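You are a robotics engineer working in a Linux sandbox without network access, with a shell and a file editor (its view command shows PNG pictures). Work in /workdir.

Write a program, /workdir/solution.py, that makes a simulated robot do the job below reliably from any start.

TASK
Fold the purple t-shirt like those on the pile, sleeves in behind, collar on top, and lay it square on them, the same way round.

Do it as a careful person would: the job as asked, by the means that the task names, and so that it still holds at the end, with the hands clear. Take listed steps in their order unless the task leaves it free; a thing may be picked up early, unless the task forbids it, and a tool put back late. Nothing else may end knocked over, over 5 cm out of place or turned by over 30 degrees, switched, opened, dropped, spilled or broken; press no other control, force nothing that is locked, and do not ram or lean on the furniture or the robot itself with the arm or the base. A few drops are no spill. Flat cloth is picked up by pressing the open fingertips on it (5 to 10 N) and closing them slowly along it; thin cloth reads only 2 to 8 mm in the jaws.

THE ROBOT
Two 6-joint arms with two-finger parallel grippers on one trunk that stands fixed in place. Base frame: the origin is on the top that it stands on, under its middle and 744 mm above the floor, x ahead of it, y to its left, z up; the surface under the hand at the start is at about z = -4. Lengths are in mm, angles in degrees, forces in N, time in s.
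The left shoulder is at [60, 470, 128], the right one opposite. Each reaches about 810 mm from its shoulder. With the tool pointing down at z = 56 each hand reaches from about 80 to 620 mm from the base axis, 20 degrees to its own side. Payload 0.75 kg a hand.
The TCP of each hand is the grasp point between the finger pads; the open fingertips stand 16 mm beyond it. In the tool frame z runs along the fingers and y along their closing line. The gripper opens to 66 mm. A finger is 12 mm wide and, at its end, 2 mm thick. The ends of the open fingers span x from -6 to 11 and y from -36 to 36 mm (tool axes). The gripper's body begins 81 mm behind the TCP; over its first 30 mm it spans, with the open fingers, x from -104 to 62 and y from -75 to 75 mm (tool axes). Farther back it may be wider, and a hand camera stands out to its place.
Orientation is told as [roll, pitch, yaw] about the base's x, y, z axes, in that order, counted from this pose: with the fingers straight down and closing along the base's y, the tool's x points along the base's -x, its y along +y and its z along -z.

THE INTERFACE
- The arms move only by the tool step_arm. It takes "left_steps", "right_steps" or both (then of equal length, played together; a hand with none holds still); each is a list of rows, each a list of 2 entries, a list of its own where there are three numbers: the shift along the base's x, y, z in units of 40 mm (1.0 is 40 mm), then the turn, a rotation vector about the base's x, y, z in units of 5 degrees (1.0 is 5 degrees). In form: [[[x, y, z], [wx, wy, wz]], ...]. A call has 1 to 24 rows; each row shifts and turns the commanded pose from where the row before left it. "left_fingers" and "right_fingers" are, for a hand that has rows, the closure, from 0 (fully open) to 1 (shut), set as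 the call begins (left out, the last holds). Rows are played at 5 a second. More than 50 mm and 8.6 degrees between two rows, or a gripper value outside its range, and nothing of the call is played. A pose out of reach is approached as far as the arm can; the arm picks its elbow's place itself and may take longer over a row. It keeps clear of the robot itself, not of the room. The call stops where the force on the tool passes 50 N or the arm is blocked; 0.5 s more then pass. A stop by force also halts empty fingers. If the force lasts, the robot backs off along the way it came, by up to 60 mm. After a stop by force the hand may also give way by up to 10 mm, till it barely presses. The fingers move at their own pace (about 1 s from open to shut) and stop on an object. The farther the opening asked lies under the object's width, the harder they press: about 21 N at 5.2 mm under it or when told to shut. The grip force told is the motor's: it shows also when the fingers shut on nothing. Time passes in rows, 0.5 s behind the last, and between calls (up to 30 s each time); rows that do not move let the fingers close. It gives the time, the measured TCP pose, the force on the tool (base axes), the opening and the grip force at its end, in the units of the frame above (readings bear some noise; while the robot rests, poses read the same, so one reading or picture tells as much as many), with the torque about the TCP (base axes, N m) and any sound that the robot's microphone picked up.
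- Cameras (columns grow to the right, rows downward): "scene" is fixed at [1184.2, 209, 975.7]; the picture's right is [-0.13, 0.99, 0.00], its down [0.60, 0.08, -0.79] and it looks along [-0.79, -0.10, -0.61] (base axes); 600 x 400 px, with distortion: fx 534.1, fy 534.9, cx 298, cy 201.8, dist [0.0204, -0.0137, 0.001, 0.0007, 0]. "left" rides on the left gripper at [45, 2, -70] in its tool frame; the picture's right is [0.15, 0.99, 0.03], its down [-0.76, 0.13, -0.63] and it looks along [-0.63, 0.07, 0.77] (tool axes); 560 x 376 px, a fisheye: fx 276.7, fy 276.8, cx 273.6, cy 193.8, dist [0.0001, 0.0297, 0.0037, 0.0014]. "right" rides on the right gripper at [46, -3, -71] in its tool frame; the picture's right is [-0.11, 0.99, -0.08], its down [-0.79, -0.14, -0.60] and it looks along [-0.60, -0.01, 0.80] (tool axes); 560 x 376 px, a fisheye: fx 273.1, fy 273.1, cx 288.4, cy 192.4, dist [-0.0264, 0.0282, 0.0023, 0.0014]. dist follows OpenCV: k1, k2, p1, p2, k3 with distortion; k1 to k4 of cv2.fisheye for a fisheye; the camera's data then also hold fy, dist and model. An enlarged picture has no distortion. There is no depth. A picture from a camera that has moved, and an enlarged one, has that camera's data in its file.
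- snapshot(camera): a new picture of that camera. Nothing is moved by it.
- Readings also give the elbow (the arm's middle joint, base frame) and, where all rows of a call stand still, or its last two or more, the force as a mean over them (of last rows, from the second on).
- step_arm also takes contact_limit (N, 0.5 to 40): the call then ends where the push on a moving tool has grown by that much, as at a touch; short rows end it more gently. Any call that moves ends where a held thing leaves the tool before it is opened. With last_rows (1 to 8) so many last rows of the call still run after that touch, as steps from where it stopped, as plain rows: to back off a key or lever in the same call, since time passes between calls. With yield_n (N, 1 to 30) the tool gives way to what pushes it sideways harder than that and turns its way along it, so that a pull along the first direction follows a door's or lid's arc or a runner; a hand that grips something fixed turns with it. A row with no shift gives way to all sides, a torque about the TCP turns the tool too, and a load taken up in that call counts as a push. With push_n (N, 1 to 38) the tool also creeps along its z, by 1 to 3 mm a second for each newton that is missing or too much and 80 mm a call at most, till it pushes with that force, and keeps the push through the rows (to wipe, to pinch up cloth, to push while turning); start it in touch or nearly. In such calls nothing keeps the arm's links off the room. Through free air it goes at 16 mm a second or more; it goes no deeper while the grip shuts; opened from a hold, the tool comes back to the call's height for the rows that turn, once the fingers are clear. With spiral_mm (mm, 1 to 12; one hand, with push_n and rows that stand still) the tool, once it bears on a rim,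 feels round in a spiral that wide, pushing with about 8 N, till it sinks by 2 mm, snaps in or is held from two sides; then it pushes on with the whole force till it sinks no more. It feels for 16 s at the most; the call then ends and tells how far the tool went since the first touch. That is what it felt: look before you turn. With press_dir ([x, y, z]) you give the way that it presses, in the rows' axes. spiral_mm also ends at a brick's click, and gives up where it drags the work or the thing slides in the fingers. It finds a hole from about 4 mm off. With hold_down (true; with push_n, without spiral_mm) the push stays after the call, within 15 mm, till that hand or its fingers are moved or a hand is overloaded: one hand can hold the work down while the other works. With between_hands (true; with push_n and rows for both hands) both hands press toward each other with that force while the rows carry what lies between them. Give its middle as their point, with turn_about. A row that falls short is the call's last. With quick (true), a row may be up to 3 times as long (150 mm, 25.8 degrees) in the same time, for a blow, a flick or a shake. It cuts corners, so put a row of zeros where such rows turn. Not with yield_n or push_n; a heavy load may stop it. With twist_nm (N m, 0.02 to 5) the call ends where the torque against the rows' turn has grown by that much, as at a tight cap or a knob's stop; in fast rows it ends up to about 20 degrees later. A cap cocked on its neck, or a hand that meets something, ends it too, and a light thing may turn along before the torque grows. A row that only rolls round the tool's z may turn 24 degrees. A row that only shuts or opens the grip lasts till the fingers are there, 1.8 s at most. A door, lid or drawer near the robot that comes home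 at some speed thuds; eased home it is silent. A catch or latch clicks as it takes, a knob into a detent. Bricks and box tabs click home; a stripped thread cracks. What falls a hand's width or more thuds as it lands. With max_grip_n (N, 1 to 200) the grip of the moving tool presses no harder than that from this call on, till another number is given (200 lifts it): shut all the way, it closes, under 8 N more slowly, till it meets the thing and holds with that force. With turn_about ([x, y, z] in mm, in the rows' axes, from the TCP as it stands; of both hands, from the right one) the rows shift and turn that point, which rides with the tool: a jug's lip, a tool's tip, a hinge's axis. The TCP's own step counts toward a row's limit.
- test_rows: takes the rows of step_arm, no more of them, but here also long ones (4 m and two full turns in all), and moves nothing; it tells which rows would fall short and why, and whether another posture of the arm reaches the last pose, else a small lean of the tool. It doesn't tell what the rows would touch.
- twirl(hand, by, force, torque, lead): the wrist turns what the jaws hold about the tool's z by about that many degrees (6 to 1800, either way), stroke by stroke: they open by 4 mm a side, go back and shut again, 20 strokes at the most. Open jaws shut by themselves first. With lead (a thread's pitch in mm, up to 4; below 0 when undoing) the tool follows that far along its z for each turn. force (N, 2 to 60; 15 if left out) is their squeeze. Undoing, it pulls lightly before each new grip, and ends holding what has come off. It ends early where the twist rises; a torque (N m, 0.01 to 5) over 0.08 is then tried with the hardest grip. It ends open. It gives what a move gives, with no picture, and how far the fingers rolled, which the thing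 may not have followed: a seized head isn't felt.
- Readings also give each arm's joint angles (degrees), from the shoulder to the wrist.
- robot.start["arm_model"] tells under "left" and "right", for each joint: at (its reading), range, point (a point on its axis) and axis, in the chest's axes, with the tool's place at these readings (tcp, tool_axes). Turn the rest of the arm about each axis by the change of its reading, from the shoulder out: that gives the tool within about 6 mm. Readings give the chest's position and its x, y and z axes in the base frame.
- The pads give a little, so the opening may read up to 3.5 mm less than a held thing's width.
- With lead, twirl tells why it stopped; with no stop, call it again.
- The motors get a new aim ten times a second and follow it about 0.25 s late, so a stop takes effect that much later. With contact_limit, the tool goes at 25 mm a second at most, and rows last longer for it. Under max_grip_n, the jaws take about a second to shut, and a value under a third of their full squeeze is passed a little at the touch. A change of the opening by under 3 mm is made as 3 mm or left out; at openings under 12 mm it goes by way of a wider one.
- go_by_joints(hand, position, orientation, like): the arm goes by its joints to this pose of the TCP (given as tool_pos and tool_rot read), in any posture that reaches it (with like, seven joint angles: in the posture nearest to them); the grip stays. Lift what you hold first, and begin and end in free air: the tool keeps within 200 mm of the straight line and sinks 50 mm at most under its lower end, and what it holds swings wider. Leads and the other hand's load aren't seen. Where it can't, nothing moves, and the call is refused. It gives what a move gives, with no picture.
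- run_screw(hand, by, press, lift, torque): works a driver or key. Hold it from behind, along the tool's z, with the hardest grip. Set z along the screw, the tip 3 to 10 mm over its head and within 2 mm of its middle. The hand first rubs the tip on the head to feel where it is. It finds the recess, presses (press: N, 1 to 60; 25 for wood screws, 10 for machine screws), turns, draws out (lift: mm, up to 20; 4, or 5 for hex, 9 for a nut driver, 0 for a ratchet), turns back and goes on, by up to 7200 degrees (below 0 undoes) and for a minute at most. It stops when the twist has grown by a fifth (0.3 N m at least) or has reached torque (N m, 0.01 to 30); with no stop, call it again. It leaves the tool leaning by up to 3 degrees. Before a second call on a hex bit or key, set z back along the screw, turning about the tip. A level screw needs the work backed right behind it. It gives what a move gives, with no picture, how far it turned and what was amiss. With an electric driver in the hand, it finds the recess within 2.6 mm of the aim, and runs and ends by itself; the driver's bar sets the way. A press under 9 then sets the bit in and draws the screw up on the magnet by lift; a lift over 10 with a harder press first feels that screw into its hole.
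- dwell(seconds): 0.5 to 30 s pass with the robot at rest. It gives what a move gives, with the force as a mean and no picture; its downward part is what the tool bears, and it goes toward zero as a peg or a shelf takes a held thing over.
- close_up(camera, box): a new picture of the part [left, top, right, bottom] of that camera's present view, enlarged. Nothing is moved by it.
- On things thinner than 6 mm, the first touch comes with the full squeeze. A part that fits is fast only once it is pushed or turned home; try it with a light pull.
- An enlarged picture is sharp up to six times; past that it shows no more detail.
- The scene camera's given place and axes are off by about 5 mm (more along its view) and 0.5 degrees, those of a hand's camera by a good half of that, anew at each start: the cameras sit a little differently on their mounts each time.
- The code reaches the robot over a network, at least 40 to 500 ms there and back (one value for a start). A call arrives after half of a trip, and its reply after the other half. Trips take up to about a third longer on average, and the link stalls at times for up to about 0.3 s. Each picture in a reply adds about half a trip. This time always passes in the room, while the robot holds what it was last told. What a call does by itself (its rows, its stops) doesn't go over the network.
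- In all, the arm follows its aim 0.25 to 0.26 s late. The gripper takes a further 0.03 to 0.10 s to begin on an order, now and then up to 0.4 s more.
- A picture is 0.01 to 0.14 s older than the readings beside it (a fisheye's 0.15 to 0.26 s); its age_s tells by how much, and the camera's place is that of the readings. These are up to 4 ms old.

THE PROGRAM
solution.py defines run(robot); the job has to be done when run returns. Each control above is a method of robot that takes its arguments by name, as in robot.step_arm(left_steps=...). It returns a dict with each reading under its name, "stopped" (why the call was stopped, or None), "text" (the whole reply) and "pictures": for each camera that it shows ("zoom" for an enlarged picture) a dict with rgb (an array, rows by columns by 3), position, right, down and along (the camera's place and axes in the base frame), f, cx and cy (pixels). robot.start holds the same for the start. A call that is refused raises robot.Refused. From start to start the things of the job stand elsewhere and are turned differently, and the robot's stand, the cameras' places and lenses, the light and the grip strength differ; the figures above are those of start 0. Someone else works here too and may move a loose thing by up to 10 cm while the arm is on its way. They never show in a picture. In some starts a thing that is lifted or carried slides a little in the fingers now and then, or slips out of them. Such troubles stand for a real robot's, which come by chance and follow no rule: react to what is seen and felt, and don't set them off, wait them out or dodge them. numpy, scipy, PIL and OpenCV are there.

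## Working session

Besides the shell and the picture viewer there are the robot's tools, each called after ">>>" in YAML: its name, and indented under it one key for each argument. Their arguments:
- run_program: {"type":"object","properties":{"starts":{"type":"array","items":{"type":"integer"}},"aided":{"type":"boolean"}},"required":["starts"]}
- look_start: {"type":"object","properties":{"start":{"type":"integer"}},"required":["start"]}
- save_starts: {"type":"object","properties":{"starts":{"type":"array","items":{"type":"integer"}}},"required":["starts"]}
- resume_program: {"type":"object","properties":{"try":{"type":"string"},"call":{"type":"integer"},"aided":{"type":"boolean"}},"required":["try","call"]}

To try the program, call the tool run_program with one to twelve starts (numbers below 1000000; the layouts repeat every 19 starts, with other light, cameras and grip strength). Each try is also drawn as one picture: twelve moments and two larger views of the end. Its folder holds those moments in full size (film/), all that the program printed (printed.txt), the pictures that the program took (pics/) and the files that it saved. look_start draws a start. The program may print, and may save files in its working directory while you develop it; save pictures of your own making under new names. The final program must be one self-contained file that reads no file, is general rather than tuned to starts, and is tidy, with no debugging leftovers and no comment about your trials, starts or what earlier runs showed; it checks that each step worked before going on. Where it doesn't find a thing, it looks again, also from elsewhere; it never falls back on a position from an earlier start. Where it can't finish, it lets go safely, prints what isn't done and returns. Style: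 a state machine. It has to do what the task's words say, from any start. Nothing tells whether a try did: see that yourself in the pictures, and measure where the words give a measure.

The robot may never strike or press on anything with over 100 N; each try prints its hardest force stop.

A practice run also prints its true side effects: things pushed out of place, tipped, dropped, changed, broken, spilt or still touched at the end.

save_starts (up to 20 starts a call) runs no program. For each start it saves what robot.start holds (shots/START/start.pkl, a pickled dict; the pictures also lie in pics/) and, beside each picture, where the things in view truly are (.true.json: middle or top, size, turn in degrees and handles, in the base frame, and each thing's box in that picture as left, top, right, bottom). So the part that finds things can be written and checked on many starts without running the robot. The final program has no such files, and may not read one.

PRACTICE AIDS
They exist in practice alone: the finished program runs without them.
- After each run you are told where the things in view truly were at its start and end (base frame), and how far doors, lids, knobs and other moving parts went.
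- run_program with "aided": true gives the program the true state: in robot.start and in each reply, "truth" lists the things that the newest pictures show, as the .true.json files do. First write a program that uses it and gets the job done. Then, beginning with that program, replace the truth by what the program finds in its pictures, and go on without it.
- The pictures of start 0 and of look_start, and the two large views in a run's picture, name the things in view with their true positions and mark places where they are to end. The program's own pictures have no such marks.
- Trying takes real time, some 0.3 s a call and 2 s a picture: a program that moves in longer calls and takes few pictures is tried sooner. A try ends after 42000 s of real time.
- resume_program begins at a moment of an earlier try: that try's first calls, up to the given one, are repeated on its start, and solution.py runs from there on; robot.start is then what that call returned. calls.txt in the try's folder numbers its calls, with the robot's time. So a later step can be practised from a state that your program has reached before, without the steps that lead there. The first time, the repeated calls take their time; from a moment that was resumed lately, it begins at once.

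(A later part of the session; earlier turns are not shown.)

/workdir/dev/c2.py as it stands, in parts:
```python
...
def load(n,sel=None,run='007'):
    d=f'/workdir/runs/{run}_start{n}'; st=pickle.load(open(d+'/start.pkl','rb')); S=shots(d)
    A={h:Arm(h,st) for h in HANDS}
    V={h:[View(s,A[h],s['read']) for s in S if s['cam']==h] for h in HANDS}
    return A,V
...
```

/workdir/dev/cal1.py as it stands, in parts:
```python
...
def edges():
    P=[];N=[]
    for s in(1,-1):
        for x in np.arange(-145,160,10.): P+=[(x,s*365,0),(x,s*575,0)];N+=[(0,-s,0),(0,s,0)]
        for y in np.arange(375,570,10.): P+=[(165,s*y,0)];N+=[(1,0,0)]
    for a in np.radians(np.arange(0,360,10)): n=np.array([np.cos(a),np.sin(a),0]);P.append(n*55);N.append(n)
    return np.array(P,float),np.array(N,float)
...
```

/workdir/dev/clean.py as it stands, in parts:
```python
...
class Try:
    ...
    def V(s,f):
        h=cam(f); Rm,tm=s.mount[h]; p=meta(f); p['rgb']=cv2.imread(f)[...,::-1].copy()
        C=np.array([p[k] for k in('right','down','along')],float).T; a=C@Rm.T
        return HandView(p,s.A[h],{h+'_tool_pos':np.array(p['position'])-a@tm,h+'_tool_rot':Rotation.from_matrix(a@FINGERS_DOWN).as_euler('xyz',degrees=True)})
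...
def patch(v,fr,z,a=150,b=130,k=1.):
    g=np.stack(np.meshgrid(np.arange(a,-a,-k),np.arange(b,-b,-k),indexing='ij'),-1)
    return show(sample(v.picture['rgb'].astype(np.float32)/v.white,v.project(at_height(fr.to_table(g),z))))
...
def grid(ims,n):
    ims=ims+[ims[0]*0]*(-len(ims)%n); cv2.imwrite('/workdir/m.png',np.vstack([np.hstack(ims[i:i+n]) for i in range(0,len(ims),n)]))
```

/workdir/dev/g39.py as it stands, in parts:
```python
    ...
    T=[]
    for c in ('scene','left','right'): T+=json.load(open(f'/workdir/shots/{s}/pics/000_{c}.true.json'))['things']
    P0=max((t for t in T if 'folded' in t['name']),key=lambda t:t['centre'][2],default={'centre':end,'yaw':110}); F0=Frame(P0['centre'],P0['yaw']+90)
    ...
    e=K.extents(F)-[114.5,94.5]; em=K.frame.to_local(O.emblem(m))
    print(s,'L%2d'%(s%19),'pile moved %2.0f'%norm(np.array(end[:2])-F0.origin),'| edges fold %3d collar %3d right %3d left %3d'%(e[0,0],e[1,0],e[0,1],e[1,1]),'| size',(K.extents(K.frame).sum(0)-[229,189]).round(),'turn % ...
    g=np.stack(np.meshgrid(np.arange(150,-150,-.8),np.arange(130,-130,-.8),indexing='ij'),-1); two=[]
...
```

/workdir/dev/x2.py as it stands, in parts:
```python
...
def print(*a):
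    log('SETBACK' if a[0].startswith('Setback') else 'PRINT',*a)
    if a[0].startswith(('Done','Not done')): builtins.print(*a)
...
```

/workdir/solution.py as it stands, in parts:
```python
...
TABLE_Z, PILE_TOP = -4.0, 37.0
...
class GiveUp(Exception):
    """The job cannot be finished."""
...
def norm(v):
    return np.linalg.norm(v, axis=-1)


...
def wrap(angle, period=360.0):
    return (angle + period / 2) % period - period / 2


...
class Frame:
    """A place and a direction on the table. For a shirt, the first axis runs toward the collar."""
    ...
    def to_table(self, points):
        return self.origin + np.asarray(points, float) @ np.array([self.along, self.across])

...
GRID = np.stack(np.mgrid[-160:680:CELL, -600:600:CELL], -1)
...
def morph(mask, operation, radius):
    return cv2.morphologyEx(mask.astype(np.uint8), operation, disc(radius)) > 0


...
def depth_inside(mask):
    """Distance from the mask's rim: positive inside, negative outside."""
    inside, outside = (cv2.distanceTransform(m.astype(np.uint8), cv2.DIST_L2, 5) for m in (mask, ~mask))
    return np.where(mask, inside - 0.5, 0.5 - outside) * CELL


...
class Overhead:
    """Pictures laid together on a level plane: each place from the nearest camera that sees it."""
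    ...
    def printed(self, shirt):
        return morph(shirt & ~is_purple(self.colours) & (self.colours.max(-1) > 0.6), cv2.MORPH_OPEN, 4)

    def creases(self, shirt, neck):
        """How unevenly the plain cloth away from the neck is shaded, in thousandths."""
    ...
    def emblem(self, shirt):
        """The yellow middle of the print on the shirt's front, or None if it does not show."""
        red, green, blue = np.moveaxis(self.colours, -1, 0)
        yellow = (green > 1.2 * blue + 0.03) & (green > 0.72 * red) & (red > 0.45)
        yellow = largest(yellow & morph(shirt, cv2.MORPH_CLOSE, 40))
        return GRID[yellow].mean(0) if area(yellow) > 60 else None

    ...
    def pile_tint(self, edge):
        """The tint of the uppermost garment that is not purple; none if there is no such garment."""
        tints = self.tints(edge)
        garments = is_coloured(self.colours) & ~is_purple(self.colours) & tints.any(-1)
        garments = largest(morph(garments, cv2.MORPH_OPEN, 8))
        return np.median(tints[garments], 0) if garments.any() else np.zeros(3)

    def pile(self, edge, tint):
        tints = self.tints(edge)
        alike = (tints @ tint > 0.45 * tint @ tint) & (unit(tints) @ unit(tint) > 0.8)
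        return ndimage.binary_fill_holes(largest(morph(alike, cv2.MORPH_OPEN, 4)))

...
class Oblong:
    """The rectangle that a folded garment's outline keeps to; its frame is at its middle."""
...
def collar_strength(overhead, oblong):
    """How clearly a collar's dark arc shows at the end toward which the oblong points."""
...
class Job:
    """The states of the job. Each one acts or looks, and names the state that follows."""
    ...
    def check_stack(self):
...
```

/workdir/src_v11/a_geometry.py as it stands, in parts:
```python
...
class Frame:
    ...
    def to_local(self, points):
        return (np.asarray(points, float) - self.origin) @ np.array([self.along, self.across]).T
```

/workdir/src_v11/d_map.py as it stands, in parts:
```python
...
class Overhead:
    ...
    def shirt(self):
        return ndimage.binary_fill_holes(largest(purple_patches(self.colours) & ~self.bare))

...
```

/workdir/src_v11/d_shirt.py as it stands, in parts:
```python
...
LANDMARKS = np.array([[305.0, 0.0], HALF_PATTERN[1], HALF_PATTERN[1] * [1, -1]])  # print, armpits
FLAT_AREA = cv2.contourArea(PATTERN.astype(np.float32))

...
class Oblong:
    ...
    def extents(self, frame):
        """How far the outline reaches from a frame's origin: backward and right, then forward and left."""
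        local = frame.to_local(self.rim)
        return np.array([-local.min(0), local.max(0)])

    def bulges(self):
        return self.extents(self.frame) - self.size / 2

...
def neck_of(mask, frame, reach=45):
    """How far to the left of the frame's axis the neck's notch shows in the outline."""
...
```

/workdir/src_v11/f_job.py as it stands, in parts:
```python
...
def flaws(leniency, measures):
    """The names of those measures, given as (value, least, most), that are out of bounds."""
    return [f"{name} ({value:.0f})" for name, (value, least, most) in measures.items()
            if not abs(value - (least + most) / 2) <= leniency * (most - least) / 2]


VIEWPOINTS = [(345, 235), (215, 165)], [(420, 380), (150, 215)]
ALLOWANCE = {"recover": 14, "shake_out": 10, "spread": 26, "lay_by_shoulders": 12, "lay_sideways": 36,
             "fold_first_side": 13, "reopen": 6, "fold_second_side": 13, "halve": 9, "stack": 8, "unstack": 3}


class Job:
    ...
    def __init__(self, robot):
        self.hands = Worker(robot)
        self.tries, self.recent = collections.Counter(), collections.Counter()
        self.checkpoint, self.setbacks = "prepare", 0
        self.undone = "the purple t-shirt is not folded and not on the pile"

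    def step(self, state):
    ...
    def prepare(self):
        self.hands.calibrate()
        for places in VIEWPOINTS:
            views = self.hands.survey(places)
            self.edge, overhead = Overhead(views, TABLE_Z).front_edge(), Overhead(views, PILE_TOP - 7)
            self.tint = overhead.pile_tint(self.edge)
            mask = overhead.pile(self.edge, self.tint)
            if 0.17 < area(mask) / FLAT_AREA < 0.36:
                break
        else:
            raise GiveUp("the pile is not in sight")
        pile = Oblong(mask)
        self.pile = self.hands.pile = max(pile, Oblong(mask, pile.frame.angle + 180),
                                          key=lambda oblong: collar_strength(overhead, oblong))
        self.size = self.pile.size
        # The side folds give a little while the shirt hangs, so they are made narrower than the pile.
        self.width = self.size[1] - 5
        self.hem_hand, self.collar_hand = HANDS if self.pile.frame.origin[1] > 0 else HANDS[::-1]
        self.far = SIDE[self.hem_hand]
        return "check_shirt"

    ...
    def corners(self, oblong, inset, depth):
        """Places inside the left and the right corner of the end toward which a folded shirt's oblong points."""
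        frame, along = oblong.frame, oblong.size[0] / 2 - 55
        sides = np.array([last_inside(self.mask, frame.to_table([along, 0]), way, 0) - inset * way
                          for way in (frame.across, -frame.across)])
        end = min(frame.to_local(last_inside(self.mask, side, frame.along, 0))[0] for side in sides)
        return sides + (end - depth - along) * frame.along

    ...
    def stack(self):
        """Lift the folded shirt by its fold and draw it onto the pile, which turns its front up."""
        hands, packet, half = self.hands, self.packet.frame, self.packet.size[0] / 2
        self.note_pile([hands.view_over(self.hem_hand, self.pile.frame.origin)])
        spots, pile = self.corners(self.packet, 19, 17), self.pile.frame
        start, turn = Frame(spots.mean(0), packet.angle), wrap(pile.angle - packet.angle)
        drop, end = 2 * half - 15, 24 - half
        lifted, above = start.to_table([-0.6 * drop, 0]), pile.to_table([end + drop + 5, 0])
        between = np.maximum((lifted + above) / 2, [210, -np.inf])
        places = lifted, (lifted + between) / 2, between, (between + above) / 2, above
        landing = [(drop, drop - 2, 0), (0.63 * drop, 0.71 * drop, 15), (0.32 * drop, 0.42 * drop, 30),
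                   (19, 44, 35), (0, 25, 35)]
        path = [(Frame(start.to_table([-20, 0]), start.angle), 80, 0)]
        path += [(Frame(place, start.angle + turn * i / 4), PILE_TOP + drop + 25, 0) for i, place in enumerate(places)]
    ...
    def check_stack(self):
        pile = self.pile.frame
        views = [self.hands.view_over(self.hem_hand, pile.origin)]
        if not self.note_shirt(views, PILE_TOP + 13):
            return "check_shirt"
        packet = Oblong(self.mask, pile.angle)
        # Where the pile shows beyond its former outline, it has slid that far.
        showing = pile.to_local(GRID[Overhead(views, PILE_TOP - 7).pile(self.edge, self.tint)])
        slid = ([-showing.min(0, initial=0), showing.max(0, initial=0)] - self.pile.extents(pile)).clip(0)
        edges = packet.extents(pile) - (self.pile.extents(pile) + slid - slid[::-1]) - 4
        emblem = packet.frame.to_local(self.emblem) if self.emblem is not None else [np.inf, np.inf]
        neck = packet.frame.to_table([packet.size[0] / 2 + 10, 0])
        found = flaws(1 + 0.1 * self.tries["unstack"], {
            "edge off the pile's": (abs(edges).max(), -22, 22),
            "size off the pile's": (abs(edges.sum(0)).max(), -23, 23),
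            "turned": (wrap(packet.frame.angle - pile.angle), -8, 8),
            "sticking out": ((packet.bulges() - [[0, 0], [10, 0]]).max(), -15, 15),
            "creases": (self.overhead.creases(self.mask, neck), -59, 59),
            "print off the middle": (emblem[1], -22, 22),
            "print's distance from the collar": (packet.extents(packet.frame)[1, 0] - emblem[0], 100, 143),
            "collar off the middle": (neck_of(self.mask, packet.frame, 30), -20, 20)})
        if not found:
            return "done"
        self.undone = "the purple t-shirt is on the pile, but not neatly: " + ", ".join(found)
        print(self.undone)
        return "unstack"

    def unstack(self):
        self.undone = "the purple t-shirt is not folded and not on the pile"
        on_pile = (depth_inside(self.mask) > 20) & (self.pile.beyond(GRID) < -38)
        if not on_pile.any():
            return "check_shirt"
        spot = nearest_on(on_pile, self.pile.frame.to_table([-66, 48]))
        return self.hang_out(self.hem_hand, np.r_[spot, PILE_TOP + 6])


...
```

```bash
cd /workdir; cat > dev/q39.py <<'E'
"""q39.py RUN starts: check_stack on every attempt"""
from clean import *
import solution
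class R: Refused=KeyError
orig=solution.flaws
def spy(l,m):
    print('   ',' '.join('%s %.0f'%(k.split()[0],v[0]) for k,v in m.items()),'| leniency %.2f'%l,end=' '); return orig(l,m)
solution.flaws=spy
for s in sys.argv[2:]:
    T=Try(sys.argv[1],s); ed=Frame([600,0],0); r=R(); r.start=T.st; J=Job(r); H=J.hands; H.arms=T.A; J.edge=ed
    for i in range(0,len(T.tops)-1,2):
        O=Overhead([T.V(T.tops[i])],PILE_TOP-7); J.tint=O.pile_tint(ed); m=O.pile(ed,J.tint); P=Oblong(m); P=max(P,Oblong(m,P.frame.angle+180),key=lambda o:collar_strength(O,o))
        J.pile=H.pile=P; J.size=P.size; J.hem_hand='left' if P.frame.origin[1]>0 else 'right'
        if not i: J.pile_home=P.frame.origin
        H.view_over=lambda *a:T.V(T.tops[i+1]); J.tries['unstack']=i//2; print(f'{s}.{i//2}',end='')
        try: print(J.check_stack(),np.round(getattr(J,'aim',0)),end=' ')
        except GiveUp as e: print('give up',e)
        K=Oblong(J.mask,P.frame.angle); O=J.overhead; neck=K.frame.to_table([K.size[0]/2+10,0])
        plain=((depth_inside(J.mask)>16)&(norm(GRID-neck)>80)&~morph(O.printed(J.mask),cv2.MORPH_DILATE,8)); sh=np.log(O.colours.sum(-1)+.02)*plain
        B=lambda b:ndimage.gaussian_filter(sh,b)[plain]/ndimage.gaussian_filter(1.*plain,b)[plain]
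        print([round(1000*np.std(B(a)-B(b))) for a,b in((.01,1),(1,5),(1.5,5),(2,6))])
E
cd dev; python q39.py 039 513 514 515 517 518 519 520 521 522 525 527 531; python t31.py 037 038 | cut -c1-190; ls ../src; cat dry.sh
```

```text
513.0    edge 8 size 12 turned 4 sticking 7 creases 46 print 3 print's 124 collar -9 | leniency 1.00 done 0 [10, 46, 40, 42]
514.0    edge 16 size 24 turned 7 sticking 3 creases 47 print -11 print's 136 collar 3 | leniency 1.00 the purple t-shirt is on the pile, but not neatly: size off the pile's (24)
unstack 0 [11, 47, 41, 43]
514.1    edge 25 size 23 turned 3 sticking 8 creases 66 print -14 print's 137 collar 0 | leniency 1.10 the purple t-shirt is on the pile, but not neatly: edge off the pile's (25), creases (66)
unstack 0 [14, 66, 58, 60]
514.2    edge 15 size 22 turned 6 sticking 7 creases 48 print 2 print's 136 collar 9 | leniency 1.20 done 0 [12, 48, 42, 46]
515.0    edge 10 size 9 turned 2 sticking 12 creases 46 print 10 print's 126 collar 3 | leniency 1.00 done 0 [10, 46, 40, 42]
517.0    edge 17 size 13 turned 0 sticking 5 creases 46 print 5 print's 136 collar 12 | leniency 1.00 done 0 [14, 46, 39, 39]
518.0    edge 12 size 15 turned 5 sticking 6 creases 44 print -12 print's 131 collar -3 | leniency 1.00 done 0 [14, 44, 38, 39]
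519.0    edge 11 size 10 turned -5 sticking 7 creases 89 print -1 print's 125 collar 9 | leniency 1.00 the purple t-shirt is on the pile, but not neatly: creases (89)
unstack 0 [17, 89, 79, 80]
519.1    edge 8 size 12 turned -3 sticking 8 creases 67 print -11 print's 126 collar 3 | leniency 1.10 the purple t-shirt is on the pile, but not neatly: creases (67)
unstack 0 [12, 67, 60, 63]
519.2    edge 6 size 11 turned 2 sticking 6 creases 51 print -8 print's 116 collar 3 | leniency 1.20 done 0 [11, 51, 44, 45]
520.0    edge 30 size 57 turned -8 sticking 11 creases 61 print -12 print's 129 collar -24 | leniency 1.00 the purple t-shirt is on the pile, but not neatly: edge off the pile's (30), size off the pile's (57), creases (61), collar off the middle (-24)
unstack 0 [12, 61, 54, 57]
520.1    edge 21 size 16 turned -2 sticking 13 creases 63 print -11 print's 130 collar -15 | leniency 1.10 done 0 [14, 63, 55, 58]
521.0    edge 9 size 4 turned 2 sticking 3 creases 41 print 8 print's 118 collar 6 | leniency 1.00 done 0 [8, 41, 36, 39]
522.0    edge 14 size 24 turned 5 sticking 9 creases 71 print -10 print's 129 collar -27 | leniency 1.00 the purple t-shirt is on the pile, but not neatly: size off the pile's (24), creases (71), collar off the middle (-27)
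unstack 0 [15, 71, 63, 68]
522.1    edge 15 size 24 turned 3 sticking 8 creases 71 print -4 print's 125 collar -24 | leniency 1.10 the purple t-shirt is on the pile, but not neatly: creases (71), collar off the middle (-24)
unstack 0 [15, 71, 63, 67]
522.2    edge 11 size 15 turned 6 sticking 10 creases 56 print 0 print's 125 collar -18 | leniency 1.20 done 0 [14, 56, 49, 51]
525.0    edge 15 size 11 turned -3 sticking 3 creases 37 print 4 print's 115 collar 6 | leniency 1.00 done 0 [9, 37, 32, 33]
527.0    edge 11 size 3 turned 1 sticking 5 creases 43 print 6 print's 126 collar 3 | leniency 1.00 done 0 [11, 43, 37, 38]
531.0    edge 12 size 6 turned 3 sticking 4 creases 40 print -2 print's 130 collar -3 | leniency 1.00 done 0 [10, 40, 35, 36]
037_start323 L 0 dir  171 end None bias [ 0. -4.] 0 drag [-1. -0.] fold  -1 collar   2 right   1 left  -3 mid [-8. -4.] neck [108.   1.] h 12/35 pz 27.0 None
037_start326 L 3 dir  161 end None bias [1. 1.] 1 drag [0. 0.] fold   2 collar   2 right  -6 left  10 mid [-10.   5.] neck [106.   0.] h 18/45 pz 27.0 None
037_start329 L 6 dir   22 end None bias [-6. -3.] -0 drag [0. 0.] fold   6 collar  -4 right   0 left  10 mid [-17.  10.] neck [101.  15.] h 14/43 pz 28.0 None
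037_start330 L 7 dir   34 end None bias [5. 1.] -0 drag [0. 0.] fold   5 collar   6 right   0 left  14 mid [-14.   7.] neck [108. -12.] h 13/39 pz 30.0 None
037_start331 L 8 dir -163 end None bias [-3.  0.] 2 drag [0. 0.] fold  -1 collar   7 right  -3 left   3 mid [-4.  2.] neck [106.   0.] h 16/39 pz 30.0 None
037_start339 L16 dir -160 end None bias [2. 0.] 2 drag [0. 0.] fold   0 collar   0 right  -2 left  11 mid [-8.  1.] neck [103.  21.] h 12/34 pz 30.0 None
037_start340 L17 dir -163 end None bias [1. 0.] 1 drag [0. 0.] fold   6 collar  10 right  -6 left  13 mid [-10.   3.] neck [113.   8.] h 12/34 pz 30.0 None
a_geometry.py
b_arms.py
c_camera.py
d_map.py
d_shirt.py
e_cloth.py
f_job.py
cd /workdir/dev; (python dry.py $1 0 1 2 3 4 5 6 7 8 9 > /tmp/d1.txt 2>&1 &  python dry.py $1 10 11 12 13 14 15 16 17 18 > /tmp/d2.txt 2>&1; wait); cat /tmp/d1.txt /tmp/d2.txt | sed 's/array//g; s/\.,//g; s/  */ /g' | cut -c1-200
```

```bash
cd /workdir; python - <<'E'
p='src/f_job.py'; s=open(p).read()
def rep(a,b):
    global s
    assert s.count(a)==1,a
    s=s.replace(a,b)
rep('''ALLOWANCE = {"recover": 14, "shake_out": 10, "spread": 26, "lay_by_shoulders": 12, "lay_sideways": 36,
             "fold_first_side": 13, "reopen": 6, "fold_second_side": 13, "halve": 9, "stack": 8, "unstack": 3}
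''','''ALLOWANCE = {"recover": 16, "shake_out": 12, "spread": 32, "lay_by_shoulders": 14, "lay_sideways": 44,
             "fold_first_side": 16, "reopen": 7, "fold_second_side": 15, "halve": 10, "stack": 9, "unstack": 4}
''')
rep('''        self.size = self.pile.size
''','''        self.size, self.pile_home = self.pile.size, self.pile.frame.origin
''')
rep('''        self.checkpoint, self.setbacks = "prepare", 0
''','''        self.checkpoint, self.setbacks = "prepare", 0
        self.aim = np.zeros(3)  # the shift and the turn, from the pile's frame, at which the shirt is laid on it
''')
rep('''        spots, pile = self.corners(self.packet, 19, 17), self.pile.frame
''','''        spots = self.corners(self.packet, 19, 17)
        pile = Frame(self.pile.frame.to_table(self.aim[:2]), self.pile.frame.angle + self.aim[2])
''')
a=s.index('        found = flaws(1 + 0.1 * self.tries["unstack"], {'); b=s.index('    def unstack(self):')
s=s[:a]+'''        turned = wrap(packet.frame.angle - pile.angle)
        dragged = norm(pile.origin - self.pile_home) > 28
        # While there are tries to spare, the stack has to keep its bounds with a margin.
        found = flaws(1 if dragged else min(1, 0.86 + 0.05 * self.tries["unstack"]), {
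            "edge off the pile's": (abs(edges).max(), -25, 25),
            "size off the pile's": (abs(edges.sum(0)).max(), -25, 25),
            "turned": (turned, -10, 10),
            "sticking out": ((packet.bulges() - [[0, 0], [COLLAR_RISE, 0]]).max(), -15, 15),
            "creases": (self.overhead.creases(self.mask, neck), -67, 67),
            "print off the middle": (emblem[1], -25, 25),
            "print's distance from the collar": (packet.extents(packet.frame)[1, 0] - emblem[0], 97, 147),
            "collar off the middle": (neck_of(self.mask, packet.frame, 30), -22, 22)})
        if not found:
            return "done"
        self.undone = "the purple t-shirt is on the pile, but not neatly: " + ", ".join(found)
        if dragged:
            raise GiveUp("another try could drag the pile out of place")
        print(self.undone)
        if abs(edges).max() < 35:
            self.aim -= 0.6 * np.r_[(edges[1] - edges[0]) / 2, turned].clip(-12, 12)
        return "unstack"

'''+s[b:]
rep('neck = packet.frame.to_table([packet.size[0] / 2 + 10, 0])','neck = packet.frame.to_table([packet.size[0] / 2 + COLLAR_RISE, 0])')
open(p,'w').write(s)
p='src/d_shirt.py'; s=open(p).read()
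rep('FLAT_AREA = cv2','COLLAR_RISE = 10.0  # by how much the collar stands out from a folded shirt\'s shoulders\nFLAT_AREA = cv2')
open(p,'w').write(s)
E
cat src/*.py > solution.py; awk 'length>120' solution.py; python -m pyflakes solution.py 2>/dev/null; diff <(cat src_v11/*.py) solution.py | head -80; cd dev; python q39.py 039 513 514 515 517 518 519 520 521 522 525 527 531
```

```text
654a655
> COLLAR_RISE = 10.0  # by how much the collar stands out from a folded shirt's shoulders
1070,1071c1071,1072
< ALLOWANCE = {"recover": 14, "shake_out": 10, "spread": 26, "lay_by_shoulders": 12, "lay_sideways": 36,
<              "fold_first_side": 13, "reopen": 6, "fold_second_side": 13, "halve": 9, "stack": 8, "unstack": 3}
---
> ALLOWANCE = {"recover": 16, "shake_out": 12, "spread": 32, "lay_by_shoulders": 14, "lay_sideways": 44,
>              "fold_first_side": 16, "reopen": 7, "fold_second_side": 15, "halve": 10, "stack": 9, "unstack": 4}
1080a1082
>         self.aim = np.zeros(3)  # the shift and the turn, from the pile's frame, at which the shirt is laid on it
1123c1125
<         self.size = self.pile.size
---
>         self.size, self.pile_home = self.pile.size, self.pile.frame.origin
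1409c1411,1412
<         spots, pile = self.corners(self.packet, 19, 17), self.pile.frame
---
>         spots = self.corners(self.packet, 19, 17)
>         pile = Frame(self.pile.frame.to_table(self.aim[:2]), self.pile.frame.angle + self.aim[2])
1447,1456c1450,1462
<         neck = packet.frame.to_table([packet.size[0] / 2 + 10, 0])
<         found = flaws(1 + 0.1 * self.tries["unstack"], {
<             "edge off the pile's": (abs(edges).max(), -22, 22),
<             "size off the pile's": (abs(edges.sum(0)).max(), -23, 23),
<             "turned": (wrap(packet.frame.angle - pile.angle), -8, 8),
<             "sticking out": ((packet.bulges() - [[0, 0], [10, 0]]).max(), -15, 15),
<             "creases": (self.overhead.creases(self.mask, neck), -59, 59),
<             "print off the middle": (emblem[1], -22, 22),
<             "print's distance from the collar": (packet.extents(packet.frame)[1, 0] - emblem[0], 100, 143),
<             "collar off the middle": (neck_of(self.mask, packet.frame, 30), -20, 20)})
---
>         neck = packet.frame.to_table([packet.size[0] / 2 + COLLAR_RISE, 0])
>         turned = wrap(packet.frame.angle - pile.angle)
>         dragged = norm(pile.origin - self.pile_home) > 28
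>         # While there are tries to spare, the stack has to keep its bounds with a margin.
>         found = flaws(1 if dragged else min(1, 0.86 + 0.05 * self.tries["unstack"]), {
>             "edge off the pile's": (abs(edges).max(), -25, 25),
>             "size off the pile's": (abs(edges.sum(0)).max(), -25, 25),
>             "turned": (turned, -10, 10),
>             "sticking out": ((packet.bulges() - [[0, 0], [COLLAR_RISE, 0]]).max(), -15, 15),
>             "creases": (self.overhead.creases(self.mask, neck), -67, 67),
>             "print off the middle": (emblem[1], -25, 25),
>             "print's distance from the collar": (packet.extents(packet.frame)[1, 0] - emblem[0], 97, 147),
>             "collar off the middle": (neck_of(self.mask, packet.frame, 30), -22, 22)})
1459a1466,1467
>         if dragged:
>             raise GiveUp("another try could drag the pile out of place")
1460a1469,1470
>         if abs(edges).max() < 35:
>             self.aim -= 0.6 * np.r_[(edges[1] - edges[0]) / 2, turned].clip(-12, 12)
513.0    edge 8 size 12 turned 4 sticking 7 creases 46 print 3 print's 124 collar -9 | leniency 0.86 done [0. 0. 0.] [10, 46, 40, 42]
514.0    edge 16 size 24 turned 7 sticking 3 creases 47 print -11 print's 136 collar 3 | leniency 0.86 the purple t-shirt is on the pile, but not neatly: size off the pile's (24)
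unstack [ 2. -3. -4.] [11, 47, 41, 43]
514.1    edge 25 size 23 turned 3 sticking 8 creases 66 print -14 print's 137 collar 0 | leniency 0.91 the purple t-shirt is on the pile, but not neatly: edge off the pile's (25), size off the pile's (23), creases (66)
unstack [10. -3. -6.] [14, 66, 58, 60]
514.2    edge 15 size 22 turned 6 sticking 7 creases 48 print 2 print's 136 collar 9 | leniency 0.96 done [10. -3. -6.] [12, 48, 42, 46]
515.0    edge 10 size 9 turned 2 sticking 12 creases 46 print 10 print's 126 collar 3 | leniency 0.86 done [0. 0. 0.] [10, 46, 40, 42]
517.0    edge 17 size 13 turned 0 sticking 5 creases 46 print 5 print's 136 collar 12 | leniency 0.86 done [0. 0. 0.] [14, 46, 39, 39]
518.0    edge 12 size 15 turned 5 sticking 6 creases 44 print -12 print's 131 collar -3 | leniency 0.86 done [0. 0. 0.] [14, 44, 38, 39]
519.0    edge 11 size 10 turned -5 sticking 7 creases 89 print -1 print's 125 collar 9 | leniency 0.86 the purple t-shirt is on the pile, but not neatly: creases (89)
unstack [ 5. -3.  3.] [17, 89, 79, 80]
519.1    edge 8 size 12 turned -3 sticking 8 creases 67 print -11 print's 126 collar 3 | leniency 0.91 the purple t-shirt is on the pile, but not neatly: creases (67)
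unstack [6. 1. 5.] [12, 67, 60, 63]
519.2    edge 6 size 11 turned 2 sticking 6 creases 51 print -8 print's 116 collar 3 | leniency 0.96 done [6. 1. 5.] [11, 51, 44, 45]
520.0    edge 30 size 57 turned -8 sticking 11 creases 61 print -12 print's 129 collar -24 | leniency 0.86 the purple t-shirt is on the pile, but not neatly: edge off the pile's (30), size off the pile's (57), creases (61), collar off the middle (-24)
unstack [-3. -1.  5.] [12, 61, 54, 57]
520.1    edge 21 size 16 turned -2 sticking 13 creases 63 print -11 print's 130 collar -15 | leniency 0.91 the purple t-shirt is on the pile, but not neatly: creases (63)
unstack [-2. -8.  6.] [14, 63, 55, 58]
521.0    edge 9 size 4 turned 2 sticking 3 creases 41 print 8 print's 118 collar 6 | leniency 0.86 done [0. 0. 0.] [8, 41, 36, 39]
522.0    edge 14 size 24 turned 5 sticking 9 creases 71 print -10 print's 129 collar -27 | leniency 0.86 the purple t-shirt is on the pile, but not neatly: size off the pile's (24), creases (71), collar off the middle (-27)
unstack [-2.  1. -3.] [15, 71, 63, 68]
522.1    edge 15 size 24 turned 3 sticking 8 creases 71 print -4 print's 125 collar -24 | leniency 0.91 the purple t-shirt is on the pile, but not neatly: size off the pile's (24), creases (71), collar off the middle (-24)
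unstack [ 1.  3. -5.] [15, 71, 63, 67]
522.2    edge 11 size 15 turned 6 sticking 10 creases 56 print 0 print's 125 collar -18 | leniency 0.96 done [ 1.  3. -5.] [14, 56, 49, 51]
525.0    edge 15 size 11 turned -3 sticking 3 creases 37 print 4 print's 115 collar 6 | leniency 0.86 done [0. 0. 0.] [9, 37, 32, 33]
527.0    edge 11 size 3 turned 1 sticking 5 creases 43 print 6 print's 126 collar 3 | leniency 0.86 done [0. 0. 0.] [11, 43, 37, 38]
531.0    edge 12 size 6 turned 3 sticking 4 creases 40 print -2 print's 130 collar -3 | leniency 0.86 done [0. 0. 0.] [10, 40, 35, 36]
```

>>> run_program:
  starts: [611,618,609,619,613,621,614,623,615,624,617,625]
  aided: false

```text
start 611: the program ran to its end; ended at 392 s after 244 calls; force stops 0; side effects: none; picture: runs/041_start611/film.png
truly, at the start (base frame, mm): purple t-shirt middle [229.0, -240.0, 21.0], its own corners (two of the hem, then the upper outer ends) [[213.0, -229.0, -3.0], [234.0, -293.0, -3.0], [247.0, -333.0, 1.0], [180.0, -154.0, -4.0]], the middle of its top edge [205.0, -352.0, -3.0], 24% lying open; folded t-shirt middle [250.0, 224.0, 27.0], turned 71.0 degrees; folded t-shirt middle [240.0, 225.0, 6.0], turned 68.0 degrees
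truly, at the end (base frame, mm): purple t-shirt middle [254.0, 234.0, 54.0], its own corners (two of the hem, then the upper outer ends) [[159.0, 218.0, 39.0], [192.0, 288.0, 42.0], [215.0, 211.0, 54.0], [226.0, 300.0, 70.0]], the middle of its top edge [146.0, 273.0, 37.0], 26% lying open; folded t-shirt middle [250.0, 224.0, 27.0], turned 71.0 degrees; folded t-shirt middle [240.0, 225.0, 6.0], turned 68.0 degrees
Not good enough after fold_first_side: neck off the middle (-12)
Done: the purple t-shirt lies folded on the pile.

start 618: the program ran to its end; ended at 749 s after 480 calls; force stops 0; side effects: none; picture: runs/041_start618/film.png
truly, at the start (base frame, mm): purple t-shirt middle [253.0, -262.0, 20.0], its own corners (two of the hem, then the upper outer ends) [[237.0, -251.0, -5.0], [256.0, -315.0, -5.0], [269.0, -355.0, -1.0], [207.0, -174.0, -5.0]], the middle of its top edge [225.0, -373.0, -4.0], 24% lying open; folded t-shirt middle [292.0, 223.0, 25.0], turned 69.0 degrees; folded t-shirt middle [283.0, 218.0, 4.0], turned 66.0 degrees
truly, at the end (base frame, mm): purple t-shirt middle [323.0, 211.0, 50.0], its own corners (two of the hem, then the upper outer ends) [[226.0, 182.0, 38.0], [262.0, 285.0, 37.0], [274.0, 181.0, 45.0], [299.0, 274.0, 65.0]], the middle of its top edge [214.0, 241.0, 28.0], 26% lying open; folded t-shirt middle [325.0, 204.0, 25.0], turned 75.0 degrees; folded t-shirt middle [295.0, 210.0, 4.0], turned 68.0 degrees
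the purple t-shirt is on the pile, but not neatly: edge off the pile's (24)
Done: the purple t-shirt lies folded on the pile.

start 609: the program ran to its end; ended at 231 s after 162 calls; force stops 0; side effects: none; picture: runs/041_start609/film.png
truly, at the start (base frame, mm): purple t-shirt middle [240.0, 282.0, 19.0], its own corners (two of the hem, then the upper outer ends) [[258.0, 274.0, -6.0], [227.0, 334.0, -6.0], [208.0, 371.0, -2.0], [301.0, 204.0, -6.0]], the middle of its top edge [247.0, 397.0, -6.0], 24% lying open; folded t-shirt middle [141.0, -242.0, 24.0], turned -113.0 degrees; folded t-shirt middle [150.0, -242.0, 3.0], turned -116.0 degrees
truly, at the end (base frame, mm): purple t-shirt middle [136.0, -242.0, 51.0], its own corners (two of the hem, then the upper outer ends) [[210.0, -234.0, 36.0], [170.0, -314.0, 37.0], [202.0, -229.0, 59.0], [177.0, -299.0, 40.0]], the middle of its top edge [253.0, -278.0, 29.0], 28% lying open; folded t-shirt middle [129.0, -235.0, 24.0], turned -111.0 degrees; folded t-shirt middle [140.0, -236.0, 3.0], turned -114.0 degrees
Done: the purple t-shirt lies folded on the pile.

start 619: the program ran to its end; ended at 1505 s after 1097 calls; force stops 0; side effects: none; picture: runs/041_start619/film.png
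truly, at the start (base frame, mm): purple t-shirt middle [223.0, -90.0, 21.0], its own corners (two of the hem, then the upper outer ends) [[205.0, -82.0, -4.0], [236.0, -142.0, -3.0], [255.0, -179.0, 1.0], [161.0, -13.0, -4.0]], the middle of its top edge [216.0, -205.0, -3.0], 24% lying open; folded t-shirt middle [272.0, 290.0, 26.0], turned 107.0 degrees; folded t-shirt middle [262.0, 277.0, 5.0], turned 104.0 degrees
truly, at the end (base frame, mm): purple t-shirt middle [277.0, 295.0, 52.0], its own corners (two of the hem, then the upper outer ends) [[229.0, 207.0, 38.0], [182.0, 333.0, 41.0], [249.0, 238.0, 51.0], [228.0, 341.0, 62.0]], the middle of its top edge [163.0, 262.0, 38.0], 27% lying open; folded t-shirt middle [272.0, 290.0, 26.0], turned 107.0 degrees; folded t-shirt middle [262.0, 277.0, 5.0], turned 104.0 degrees
Not good enough after fold_first_side: width at the hem (177)
the purple t-shirt is on the pile, but not neatly: creases (65)
Not good enough after fold_first_side: width at the hem (175)
Setback in lay_sideways: a pose was out of reach
Setback in recover: a pose was out of reach
the purple t-shirt is on the pile, but not neatly: creases (69)
the purple t-shirt is on the pile, but not neatly: sticking out (16)
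Not good enough after fold_first_side: width at the hem (196)
Done: the purple t-shirt lies folded on the pile.

start 613: the program ran to its end; ended at 373 s after 269 calls; force stops 0; side effects: none; picture: runs/041_start613/film.png
truly, at the start (base frame, mm): purple t-shirt middle [174.0, 154.0, 17.0], its own corners (two of the hem, then the upper outer ends) [[192.0, 147.0, -8.0], [161.0, 206.0, -8.0], [141.0, 243.0, -4.0], [236.0, 77.0, -8.0]], the middle of its top edge [180.0, 269.0, -8.0], 24% lying open; folded t-shirt middle [77.0, -209.0, 22.0], turned -115.0 degrees
truly, at the end (base frame, mm): purple t-shirt middle [70.0, -201.0, 47.0], its own corners (two of the hem, then the upper outer ends) [[160.0, -190.0, 37.0], [129.0, -267.0, 34.0], [138.0, -185.0, 60.0], [87.0, -238.0, 47.0]], the middle of its top edge [174.0, -247.0, 31.0], 27% lying open; folded t-shirt middle [68.0, -201.0, 22.0], turned -112.0 degrees; folded t-shirt middle [78.0, -202.0, 1.0], turned -115.0 degrees
Not good enough after fold_second_side: sticking out (15)
Done: the purple t-shirt lies folded on the pile.

start 621: the program ran to its end; ended at 276 s after 191 calls; force stops 0; side effects: none; picture: runs/041_start621/film.png
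truly, at the start (base frame, mm): purple t-shirt middle [260.0, -225.0, 25.0], its own corners (two of the hem, then the upper outer ends) [[241.0, -225.0, 1.0], [292.0, -268.0, 1.0], [325.0, -295.0, 5.0], [174.0, -178.0, 1.0]], the middle of its top edge [299.0, -334.0, 1.0], 24% lying open; folded t-shirt middle [210.0, 253.0, 31.0], turned 87.0 degrees; folded t-shirt middle [200.0, 255.0, 10.0], turned 84.0 degrees
truly, at the end (base frame, mm): purple t-shirt middle [217.0, 256.0, 56.0], its own corners (two of the hem, then the upper outer ends) [[146.0, 212.0, 44.0], [124.0, 299.0, 46.0], [188.0, 204.0, 50.0], [164.0, 299.0, 68.0]], the middle of its top edge [104.0, 269.0, 43.0], 27% lying open; folded t-shirt middle [210.0, 253.0, 31.0], turned 87.0 degrees; folded t-shirt middle [200.0, 255.0, 10.0], turned 84.0 degrees
Done: the purple t-shirt lies folded on the pile.

start 614: the program ran to its end; ended at 656 s after 416 calls; force stops 0; side effects: none; picture: runs/041_start614/film.png
truly, at the start (base frame, mm): purple t-shirt middle [210.0, 207.0, 23.0], its own corners (two of the hem, then the upper outer ends) [[228.0, 201.0, -2.0], [192.0, 257.0, -2.0], [169.0, 292.0, 2.0], [279.0, 136.0, -2.0]], the middle of its top edge [206.0, 322.0, -2.0], 24% lying open; folded t-shirt middle [288.0, -322.0, 28.0], turned -68.0 degrees; folded t-shirt middle [296.0, -309.0, 7.0], turned -71.0 degrees
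truly, at the end (base frame, mm): purple t-shirt middle [279.0, -323.0, 51.0], its own corners (two of the hem, then the upper outer ends) [[350.0, -243.0, 46.0], [401.0, -350.0, 42.0], [312.0, -267.0, 63.0], [326.0, -337.0, 47.0]], the middle of its top edge [372.0, -271.0, 40.0], 27% lying open; folded t-shirt middle [288.0, -322.0, 28.0], turned -69.0 degrees; folded t-shirt middle [296.0, -309.0, 7.0], turned -71.0 degrees
the purple t-shirt is on the pile, but not neatly: creases (67)
Done: the purple t-shirt lies folded on the pile.

start 623: the program ran to its end; ended at 285 s after 188 calls; force stops 0; side effects: none; picture: runs/041_start623/film.png
truly, at the start (base frame, mm): purple t-shirt middle [212.0, -200.0, 25.0], its own corners (two of the hem, then the upper outer ends) [[197.0, -189.0, 1.0], [216.0, -253.0, 1.0], [229.0, -294.0, 5.0], [166.0, -113.0, 1.0]], the middle of its top edge [185.0, -312.0, 1.0], 24% lying open; folded t-shirt middle [283.0, 284.0, 31.0], turned 79.0 degrees; folded t-shirt middle [273.0, 289.0, 10.0], turned 77.0 degrees
truly, at the end (base frame, mm): purple t-shirt middle [289.0, 291.0, 58.0], its own corners (two of the hem, then the upper outer ends) [[206.0, 270.0, 43.0], [230.0, 347.0, 45.0], [253.0, 260.0, 50.0], [244.0, 332.0, 75.0]], the middle of its top edge [176.0, 324.0, 42.0], 25% lying open; folded t-shirt middle [283.0, 284.0, 31.0], turned 79.0 degrees; folded t-shirt middle [273.0, 289.0, 10.0], turned 77.0 degrees
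Done: the purple t-shirt lies folded on the pile.

start 615: the program ran to its end; ended at 600 s after 436 calls; force stops 0; side effects: none; picture: runs/041_start615/film.png
truly, at the start (base frame, mm): purple t-shirt middle [225.0, 194.0, 24.0], its own corners (two of the hem, then the upper outer ends) [[244.0, 190.0, 0.0], [202.0, 243.0, 0.0], [176.0, 275.0, 4.0], [300.0, 130.0, 0.0]], the middle of its top edge [210.0, 308.0, 0.0], 24% lying open; folded t-shirt middle [309.0, -325.0, 30.0], turned -56.0 degrees; folded t-shirt middle [315.0, -320.0, 9.0], turned -59.0 degrees
truly, at the end (base frame, mm): purple t-shirt middle [298.0, -320.0, 54.0], its own corners (two of the hem, then the upper outer ends) [[309.0, -234.0, 45.0], [393.0, -337.0, 45.0], [338.0, -259.0, 54.0], [360.0, -317.0, 51.0]], the middle of its top edge [400.0, -255.0, 39.0], 29% lying open; folded t-shirt middle [308.0, -326.0, 30.0], turned -56.0 degrees; folded t-shirt middle [313.0, -321.0, 9.0], turned -58.0 degrees
the purple t-shirt is on the pile, but not neatly: size off the pile's (26), creases (82)
Done: the purple t-shirt lies folded on the pile.

start 624: the program ran to its end; ended at 592 s after 388 calls; force stops 0; side effects: none; picture: runs/041_start624/film.png
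truly, at the start (base frame, mm): purple t-shirt middle [259.0, -211.0, 24.0], its own corners (two of the hem, then the upper outer ends) [[243.0, -202.0, 0.0], [265.0, -264.0, 0.0], [280.0, -304.0, 4.0], [207.0, -127.0, 0.0]], the middle of its top edge [238.0, -324.0, 0.0], 24% lying open; folded t-shirt middle [274.0, 292.0, 30.0], turned 110.0 degrees; folded t-shirt middle [265.0, 285.0, 9.0], turned 108.0 degrees
truly, at the end (base frame, mm): purple t-shirt middle [279.0, 304.0, 53.0], its own corners (two of the hem, then the upper outer ends) [[231.0, 215.0, 42.0], [192.0, 304.0, 45.0], [272.0, 261.0, 47.0], [209.0, 320.0, 63.0]], the middle of its top edge [165.0, 267.0, 42.0], 27% lying open; folded t-shirt middle [274.0, 292.0, 30.0], turned 110.0 degrees; folded t-shirt middle [265.0, 285.0, 9.0], turned 108.0 degrees
the purple t-shirt is on the pile, but not neatly: size off the pile's (24), sticking out (13), collar off the middle (-30)
Done: the purple t-shirt lies folded on the pile.

start 617: the program ran to its end; ended at 387 s after 249 calls; force stops 0; side effects: none; picture: runs/041_start617/film.png
truly, at the start (base frame, mm): purple t-shirt middle [216.0, -266.0, 16.0], its own corners (two of the hem, then the upper outer ends) [[198.0, -259.0, -9.0], [231.0, -317.0, -8.0], [252.0, -354.0, -4.0], [152.0, -191.0, -9.0]], the middle of its top edge [214.0, -381.0, -8.0], 24% lying open; folded t-shirt middle [168.0, 229.0, 21.0], turned 113.0 degrees; folded t-shirt middle [159.0, 217.0, 0.0], turned 110.0 degrees
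truly, at the end (base frame, mm): purple t-shirt middle [180.0, 248.0, 47.0], its own corners (two of the hem, then the upper outer ends) [[130.0, 155.0, 39.0], [93.0, 244.0, 38.0], [182.0, 178.0, 43.0], [116.0, 275.0, 57.0]], the middle of its top edge [64.0, 215.0, 33.0], 27% lying open; folded t-shirt middle [170.0, 237.0, 21.0], turned 111.0 degrees; folded t-shirt middle [160.0, 216.0, 0.0], turned 110.0 degrees
Done: the purple t-shirt lies folded on the pile.

start 625: the program ran to its end; ended at 277 s after 197 calls; force stops 0; side effects: none; picture: runs/041_start625/film.png
truly, at the start (base frame, mm): purple t-shirt middle [195.0, -241.0, 24.0], its own corners (two of the hem, then the upper outer ends) [[176.0, -241.0, 0.0], [228.0, -284.0, 0.0], [261.0, -310.0, 4.0], [107.0, -195.0, -1.0]], the middle of its top edge [235.0, -349.0, 0.0], 24% lying open; folded t-shirt middle [212.0, 264.0, 30.0], turned 107.0 degrees; folded t-shirt middle [203.0, 251.0, 8.0], turned 105.0 degrees
truly, at the end (base frame, mm): purple t-shirt middle [220.0, 268.0, 54.0], its own corners (two of the hem, then the upper outer ends) [[161.0, 221.0, 45.0], [125.0, 274.0, 43.0], [207.0, 224.0, 51.0], [156.0, 278.0, 62.0]], the middle of its top edge [99.0, 242.0, 40.0], 28% lying open; folded t-shirt middle [216.0, 260.0, 30.0], turned 102.0 degrees; folded t-shirt middle [201.0, 249.0, 8.0], turned 98.0 degrees
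Done: the purple t-shirt lies folded on the pile.
```

>>> save_starts:
  starts: [611,618,609,619,613,621,614,623,615,624,617,625]

```text
shots/611: start.pkl, pics/000_scene.true.json, pics/000_right.true.json, pics/000_left.true.json
shots/618: start.pkl, pics/000_scene.true.json, pics/000_right.true.json, pics/000_left.true.json
shots/609: start.pkl, pics/000_scene.true.json, pics/000_right.true.json, pics/000_left.true.json
shots/619: start.pkl, pics/000_scene.true.json, pics/000_right.true.json, pics/000_left.true.json
shots/613: start.pkl, pics/000_scene.true.json, pics/000_right.true.json, pics/000_left.true.json
shots/621: start.pkl, pics/000_scene.true.json, pics/000_right.true.json, pics/000_left.true.json
shots/614: start.pkl, pics/000_scene.true.json, pics/000_right.true.json, pics/000_left.true.json
shots/623: start.pkl, pics/000_scene.true.json, pics/000_right.true.json, pics/000_left.true.json
shots/615: start.pkl, pics/000_scene.true.json, pics/000_right.true.json, pics/000_left.true.json
shots/624: start.pkl, pics/000_scene.true.json, pics/000_right.true.json, pics/000_left.true.json
shots/617: start.pkl, pics/000_scene.true.json, pics/000_right.true.json, pics/000_left.true.json
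shots/625: start.pkl, pics/000_scene.true.json, pics/000_right.true.json, pics/000_left.true.json
```

```bash
cd /workdir; ls runs | tail -28; cat src/*.py | cmp - solution.py && cmp solution.py runs/041_start611/solution.py && echo same
```

```text
038_start409
038_start410
038_start411
038_start412
039_start513
039_start514
039_start515
039_start517
039_start518
039_start519
039_start520
039_start521
039_start522
039_start525
039_start527
039_start531
041_start609
041_start611
041_start613
041_start614
041_start615
041_start617
041_start618
041_start619
041_start621
041_start623
041_start624
041_start625
same
```

```bash
cd /workdir; ls -d runs/040* 2>&1; cat > dev/g41.py <<'E'
from clean import *
# true end: upper garment x, y, z, yaw; lower garment x, y, yaw; neck x, y
END={611:(250,224,27,71,240,225,68,146,273),618:(325,204,25,75,295,210,68,214,241),609:(129,-235,24,-111,140,-236,-114,253,-278),619:(272,290,26,107,262,277,104,163,262),613:(68,-201,22,-112,78,-202,-115,174,-247),621:(210,253,31,87,200,255,84,104,269),614:(288,-322,28,-69,296,-309,-71,372,-271),623:(283,284,31,79,273,289,77,176,324),615:(308,-326,30,-56,313,-321,-58,400,-255),624:(274,292,30,110,265,285,108,165,267),617:(170,237,21,111,160,216,110,64,215),625:(216,260,30,102,201,249,98,99,242)}
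ims=[]
for s,E in END.items():
    T=Try('041',s); th=[]
    for c in ('scene','left','right'): th+=json.load(open(f'/workdir/shots/{s}/pics/000_{c}.true.json'))['things']
    P0=max((t for t in th if 'folded' in t['name']),key=lambda t:t['centre'][2]); F0=Frame(P0['centre'],P0['yaw']+90)
    ed=Frame([600,0],0); dz=E[2]-26
    def M(f):
        O=Overhead([T.V(f)],PILE_TOP-7+dz); return Oblong(O.pile(ed,O.pile_tint(ed)),F0.angle)
    M0,M1=M(T.tops[0]),M(T.tops[-2]); bias=M0.frame.origin-F0.to_table([-6,0]); da=wrap(M0.frame.angle-F0.angle)
    F=Frame(np.array(E[:2])+bias,E[3]+90+da); L=Frame(np.array(E[4:6])+bias,E[6]+90+da)
    O=Overhead([T.V(T.tops[-1])],PILE_TOP+13+dz); m=O.shirt(); K=Oblong(m,F.angle); e=K.extents(F)-[114.5,94.5]; el=K.extents(L)-[114.5,94.5]
    print(s,'L%2d'%(s%19),'pile moved %2.0f'%norm(np.array(E[:2])-F0.origin),'| edges fold %3d collar %3d right %3d left %3d'%(e[0,0],e[1,0],e[0,1],e[1,1]),'(lower garment %2d)'%abs(el).max(),'| size',(K.extents(K.frame).sum(0)-[229,189]).round(),'turn %.0f'%wrap(K.frame.angle-F.angle),'bulges',K.bulges().round().ravel(),'true neck',Frame(E[:2],E[3]+90).to_local(E[7:]).round(),'creases %.0f'%O.creases(m,K.frame.to_table([K.size[0]/2+10,0])),'bias',bias.round())
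    two=[patch(T.V(T.tops[-2]),Frame(M1.frame.to_table([6,0]),M1.frame.angle),PILE_TOP-7+dz,k=.8),patch(T.V(T.tops[-1]),F,PILE_TOP+13+dz,k=.8)]
    for im in two:
        for k,col in((0,(0,255,0)),(25,(0,0,255))): cv2.rectangle(im,(int((130-94.5-k)/.8),int((150-114.5-k)/.8)),(int((130+94.5+k)/.8),int((150+114.5+k)/.8)),col,1)
    cv2.putText(two[0],str(s),(3,18),0,.7,(255,0,0),2); ims.append(np.hstack(two))
grid(ims,3)
E
cd dev; python g41.py; cp ../m.png ../m_top.png; python - <<'E'
import cv2,numpy as np
ims=[]
for s in [611,618,609,619,613,621,614,623,615,624,617,625]:
    im=cv2.imread(f'/workdir/runs/041_start{s}/film.png')[600:,:640].copy()
    import glob; im=cv2.imread(sorted(glob.glob(f'/workdir/runs/041_start{s}/film/*.png'))[-1])
    cv2.putText(im,str(s),(25,25),0,.8,(0,0,255),2); ims.append(im)
cv2.imwrite('/workdir/m_end.png',np.vstack([np.hstack(ims[i:i+3]) for i in range(0,12,3)]))
E
```

```text
ls: cannot access 'runs/040*': No such file or directory
611 L 3 pile moved  0 | edges fold  -6 collar   7 right   3 left -11 (lower garment 10) | size [ 1. -7.] turn 0 bulges [3. 6. 9. 4.] true neck [114. -12.] creases 33 bias [-0. -1.]
618 L10 pile moved 38 | edges fold -10 collar   8 right   8 left  -6 (lower garment 22) | size [-3.  2.] turn -1 bulges [4. 8. 6. 5.] true neck [117.  -7.] creases 48 bias [-3.  0.]
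609 L 1 pile moved 14 | edges fold -14 collar  25 right   8 left  -2 (lower garment 17) | size [11.  6.] turn -0 bulges [2. 6. 9. 2.] true neck [131.   4.] creases 43 bias [-1. -1.]
619 L11 pile moved  0 | edges fold  -1 collar   4 right   4 left   7 (lower garment 11) | size [ 5. 11.] turn -2 bulges [ 2.  5.  9. 14.] true neck [112.  -5.] creases 51 bias [2. 4.]
613 L 5 pile moved 12 | edges fold -12 collar   5 right   8 left   0 (lower garment  7) | size [-6.  8.] turn -2 bulges [1. 8. 5. 7.] true neck [116.  -3.] creases 55 bias [-5.  0.]
621 L13 pile moved  0 | edges fold  -2 collar  -4 right   1 left   3 (lower garment 11) | size [-4.  3.] turn 4 bulges [3. 5. 7. 9.] true neck [107. -10.] creases 37 bias [-2.  3.]
614 L 6 pile moved  0 | edges fold  -4 collar  -4 right  -1 left   8 (lower garment 15) | size [-15.   7.] turn 4 bulges [ 1.  8. 10.  8.] true neck [97. 18.] creases 51 bias [-3. -2.]
623 L15 pile moved  0 | edges fold  -3 collar   0 right   2 left -12 (lower garment  9) | size [ -4. -11.] turn -2 bulges [4. 4. 6. 7.] true neck [113. -19.] creases 39 bias [-3.  4.]
615 L 7 pile moved  1 | edges fold   0 collar   4 right   0 left  10 (lower garment  9) | size [ 5. 10.] turn -0 bulges [5. 8. 6. 6.] true neck [116.   7.] creases 51 bias [6. 4.]
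624 L16 pile moved  0 | edges fold   0 collar   0 right   6 left  -5 (lower garment 12) | size [ 2. -4.] turn 5 bulges [2. 3. 9. 2.] true neck [111. -14.] creases 38 bias [-1.  1.]
617 L 9 pile moved  8 | edges fold   5 collar   6 right   0 left   9 (lower garment 23) | size [9. 5.] turn 6 bulges [ 1.  7. 10. 12.] true neck [107. -17.] creases 45 bias [2. 6.]
625 L17 pile moved  6 | edges fold  -4 collar   5 right   4 left   0 (lower garment 19) | size [-2.  1.] turn 4 bulges [2. 4. 3. 4.] true neck [118.  -7.] creases 36 bias [-0.  0.]
```

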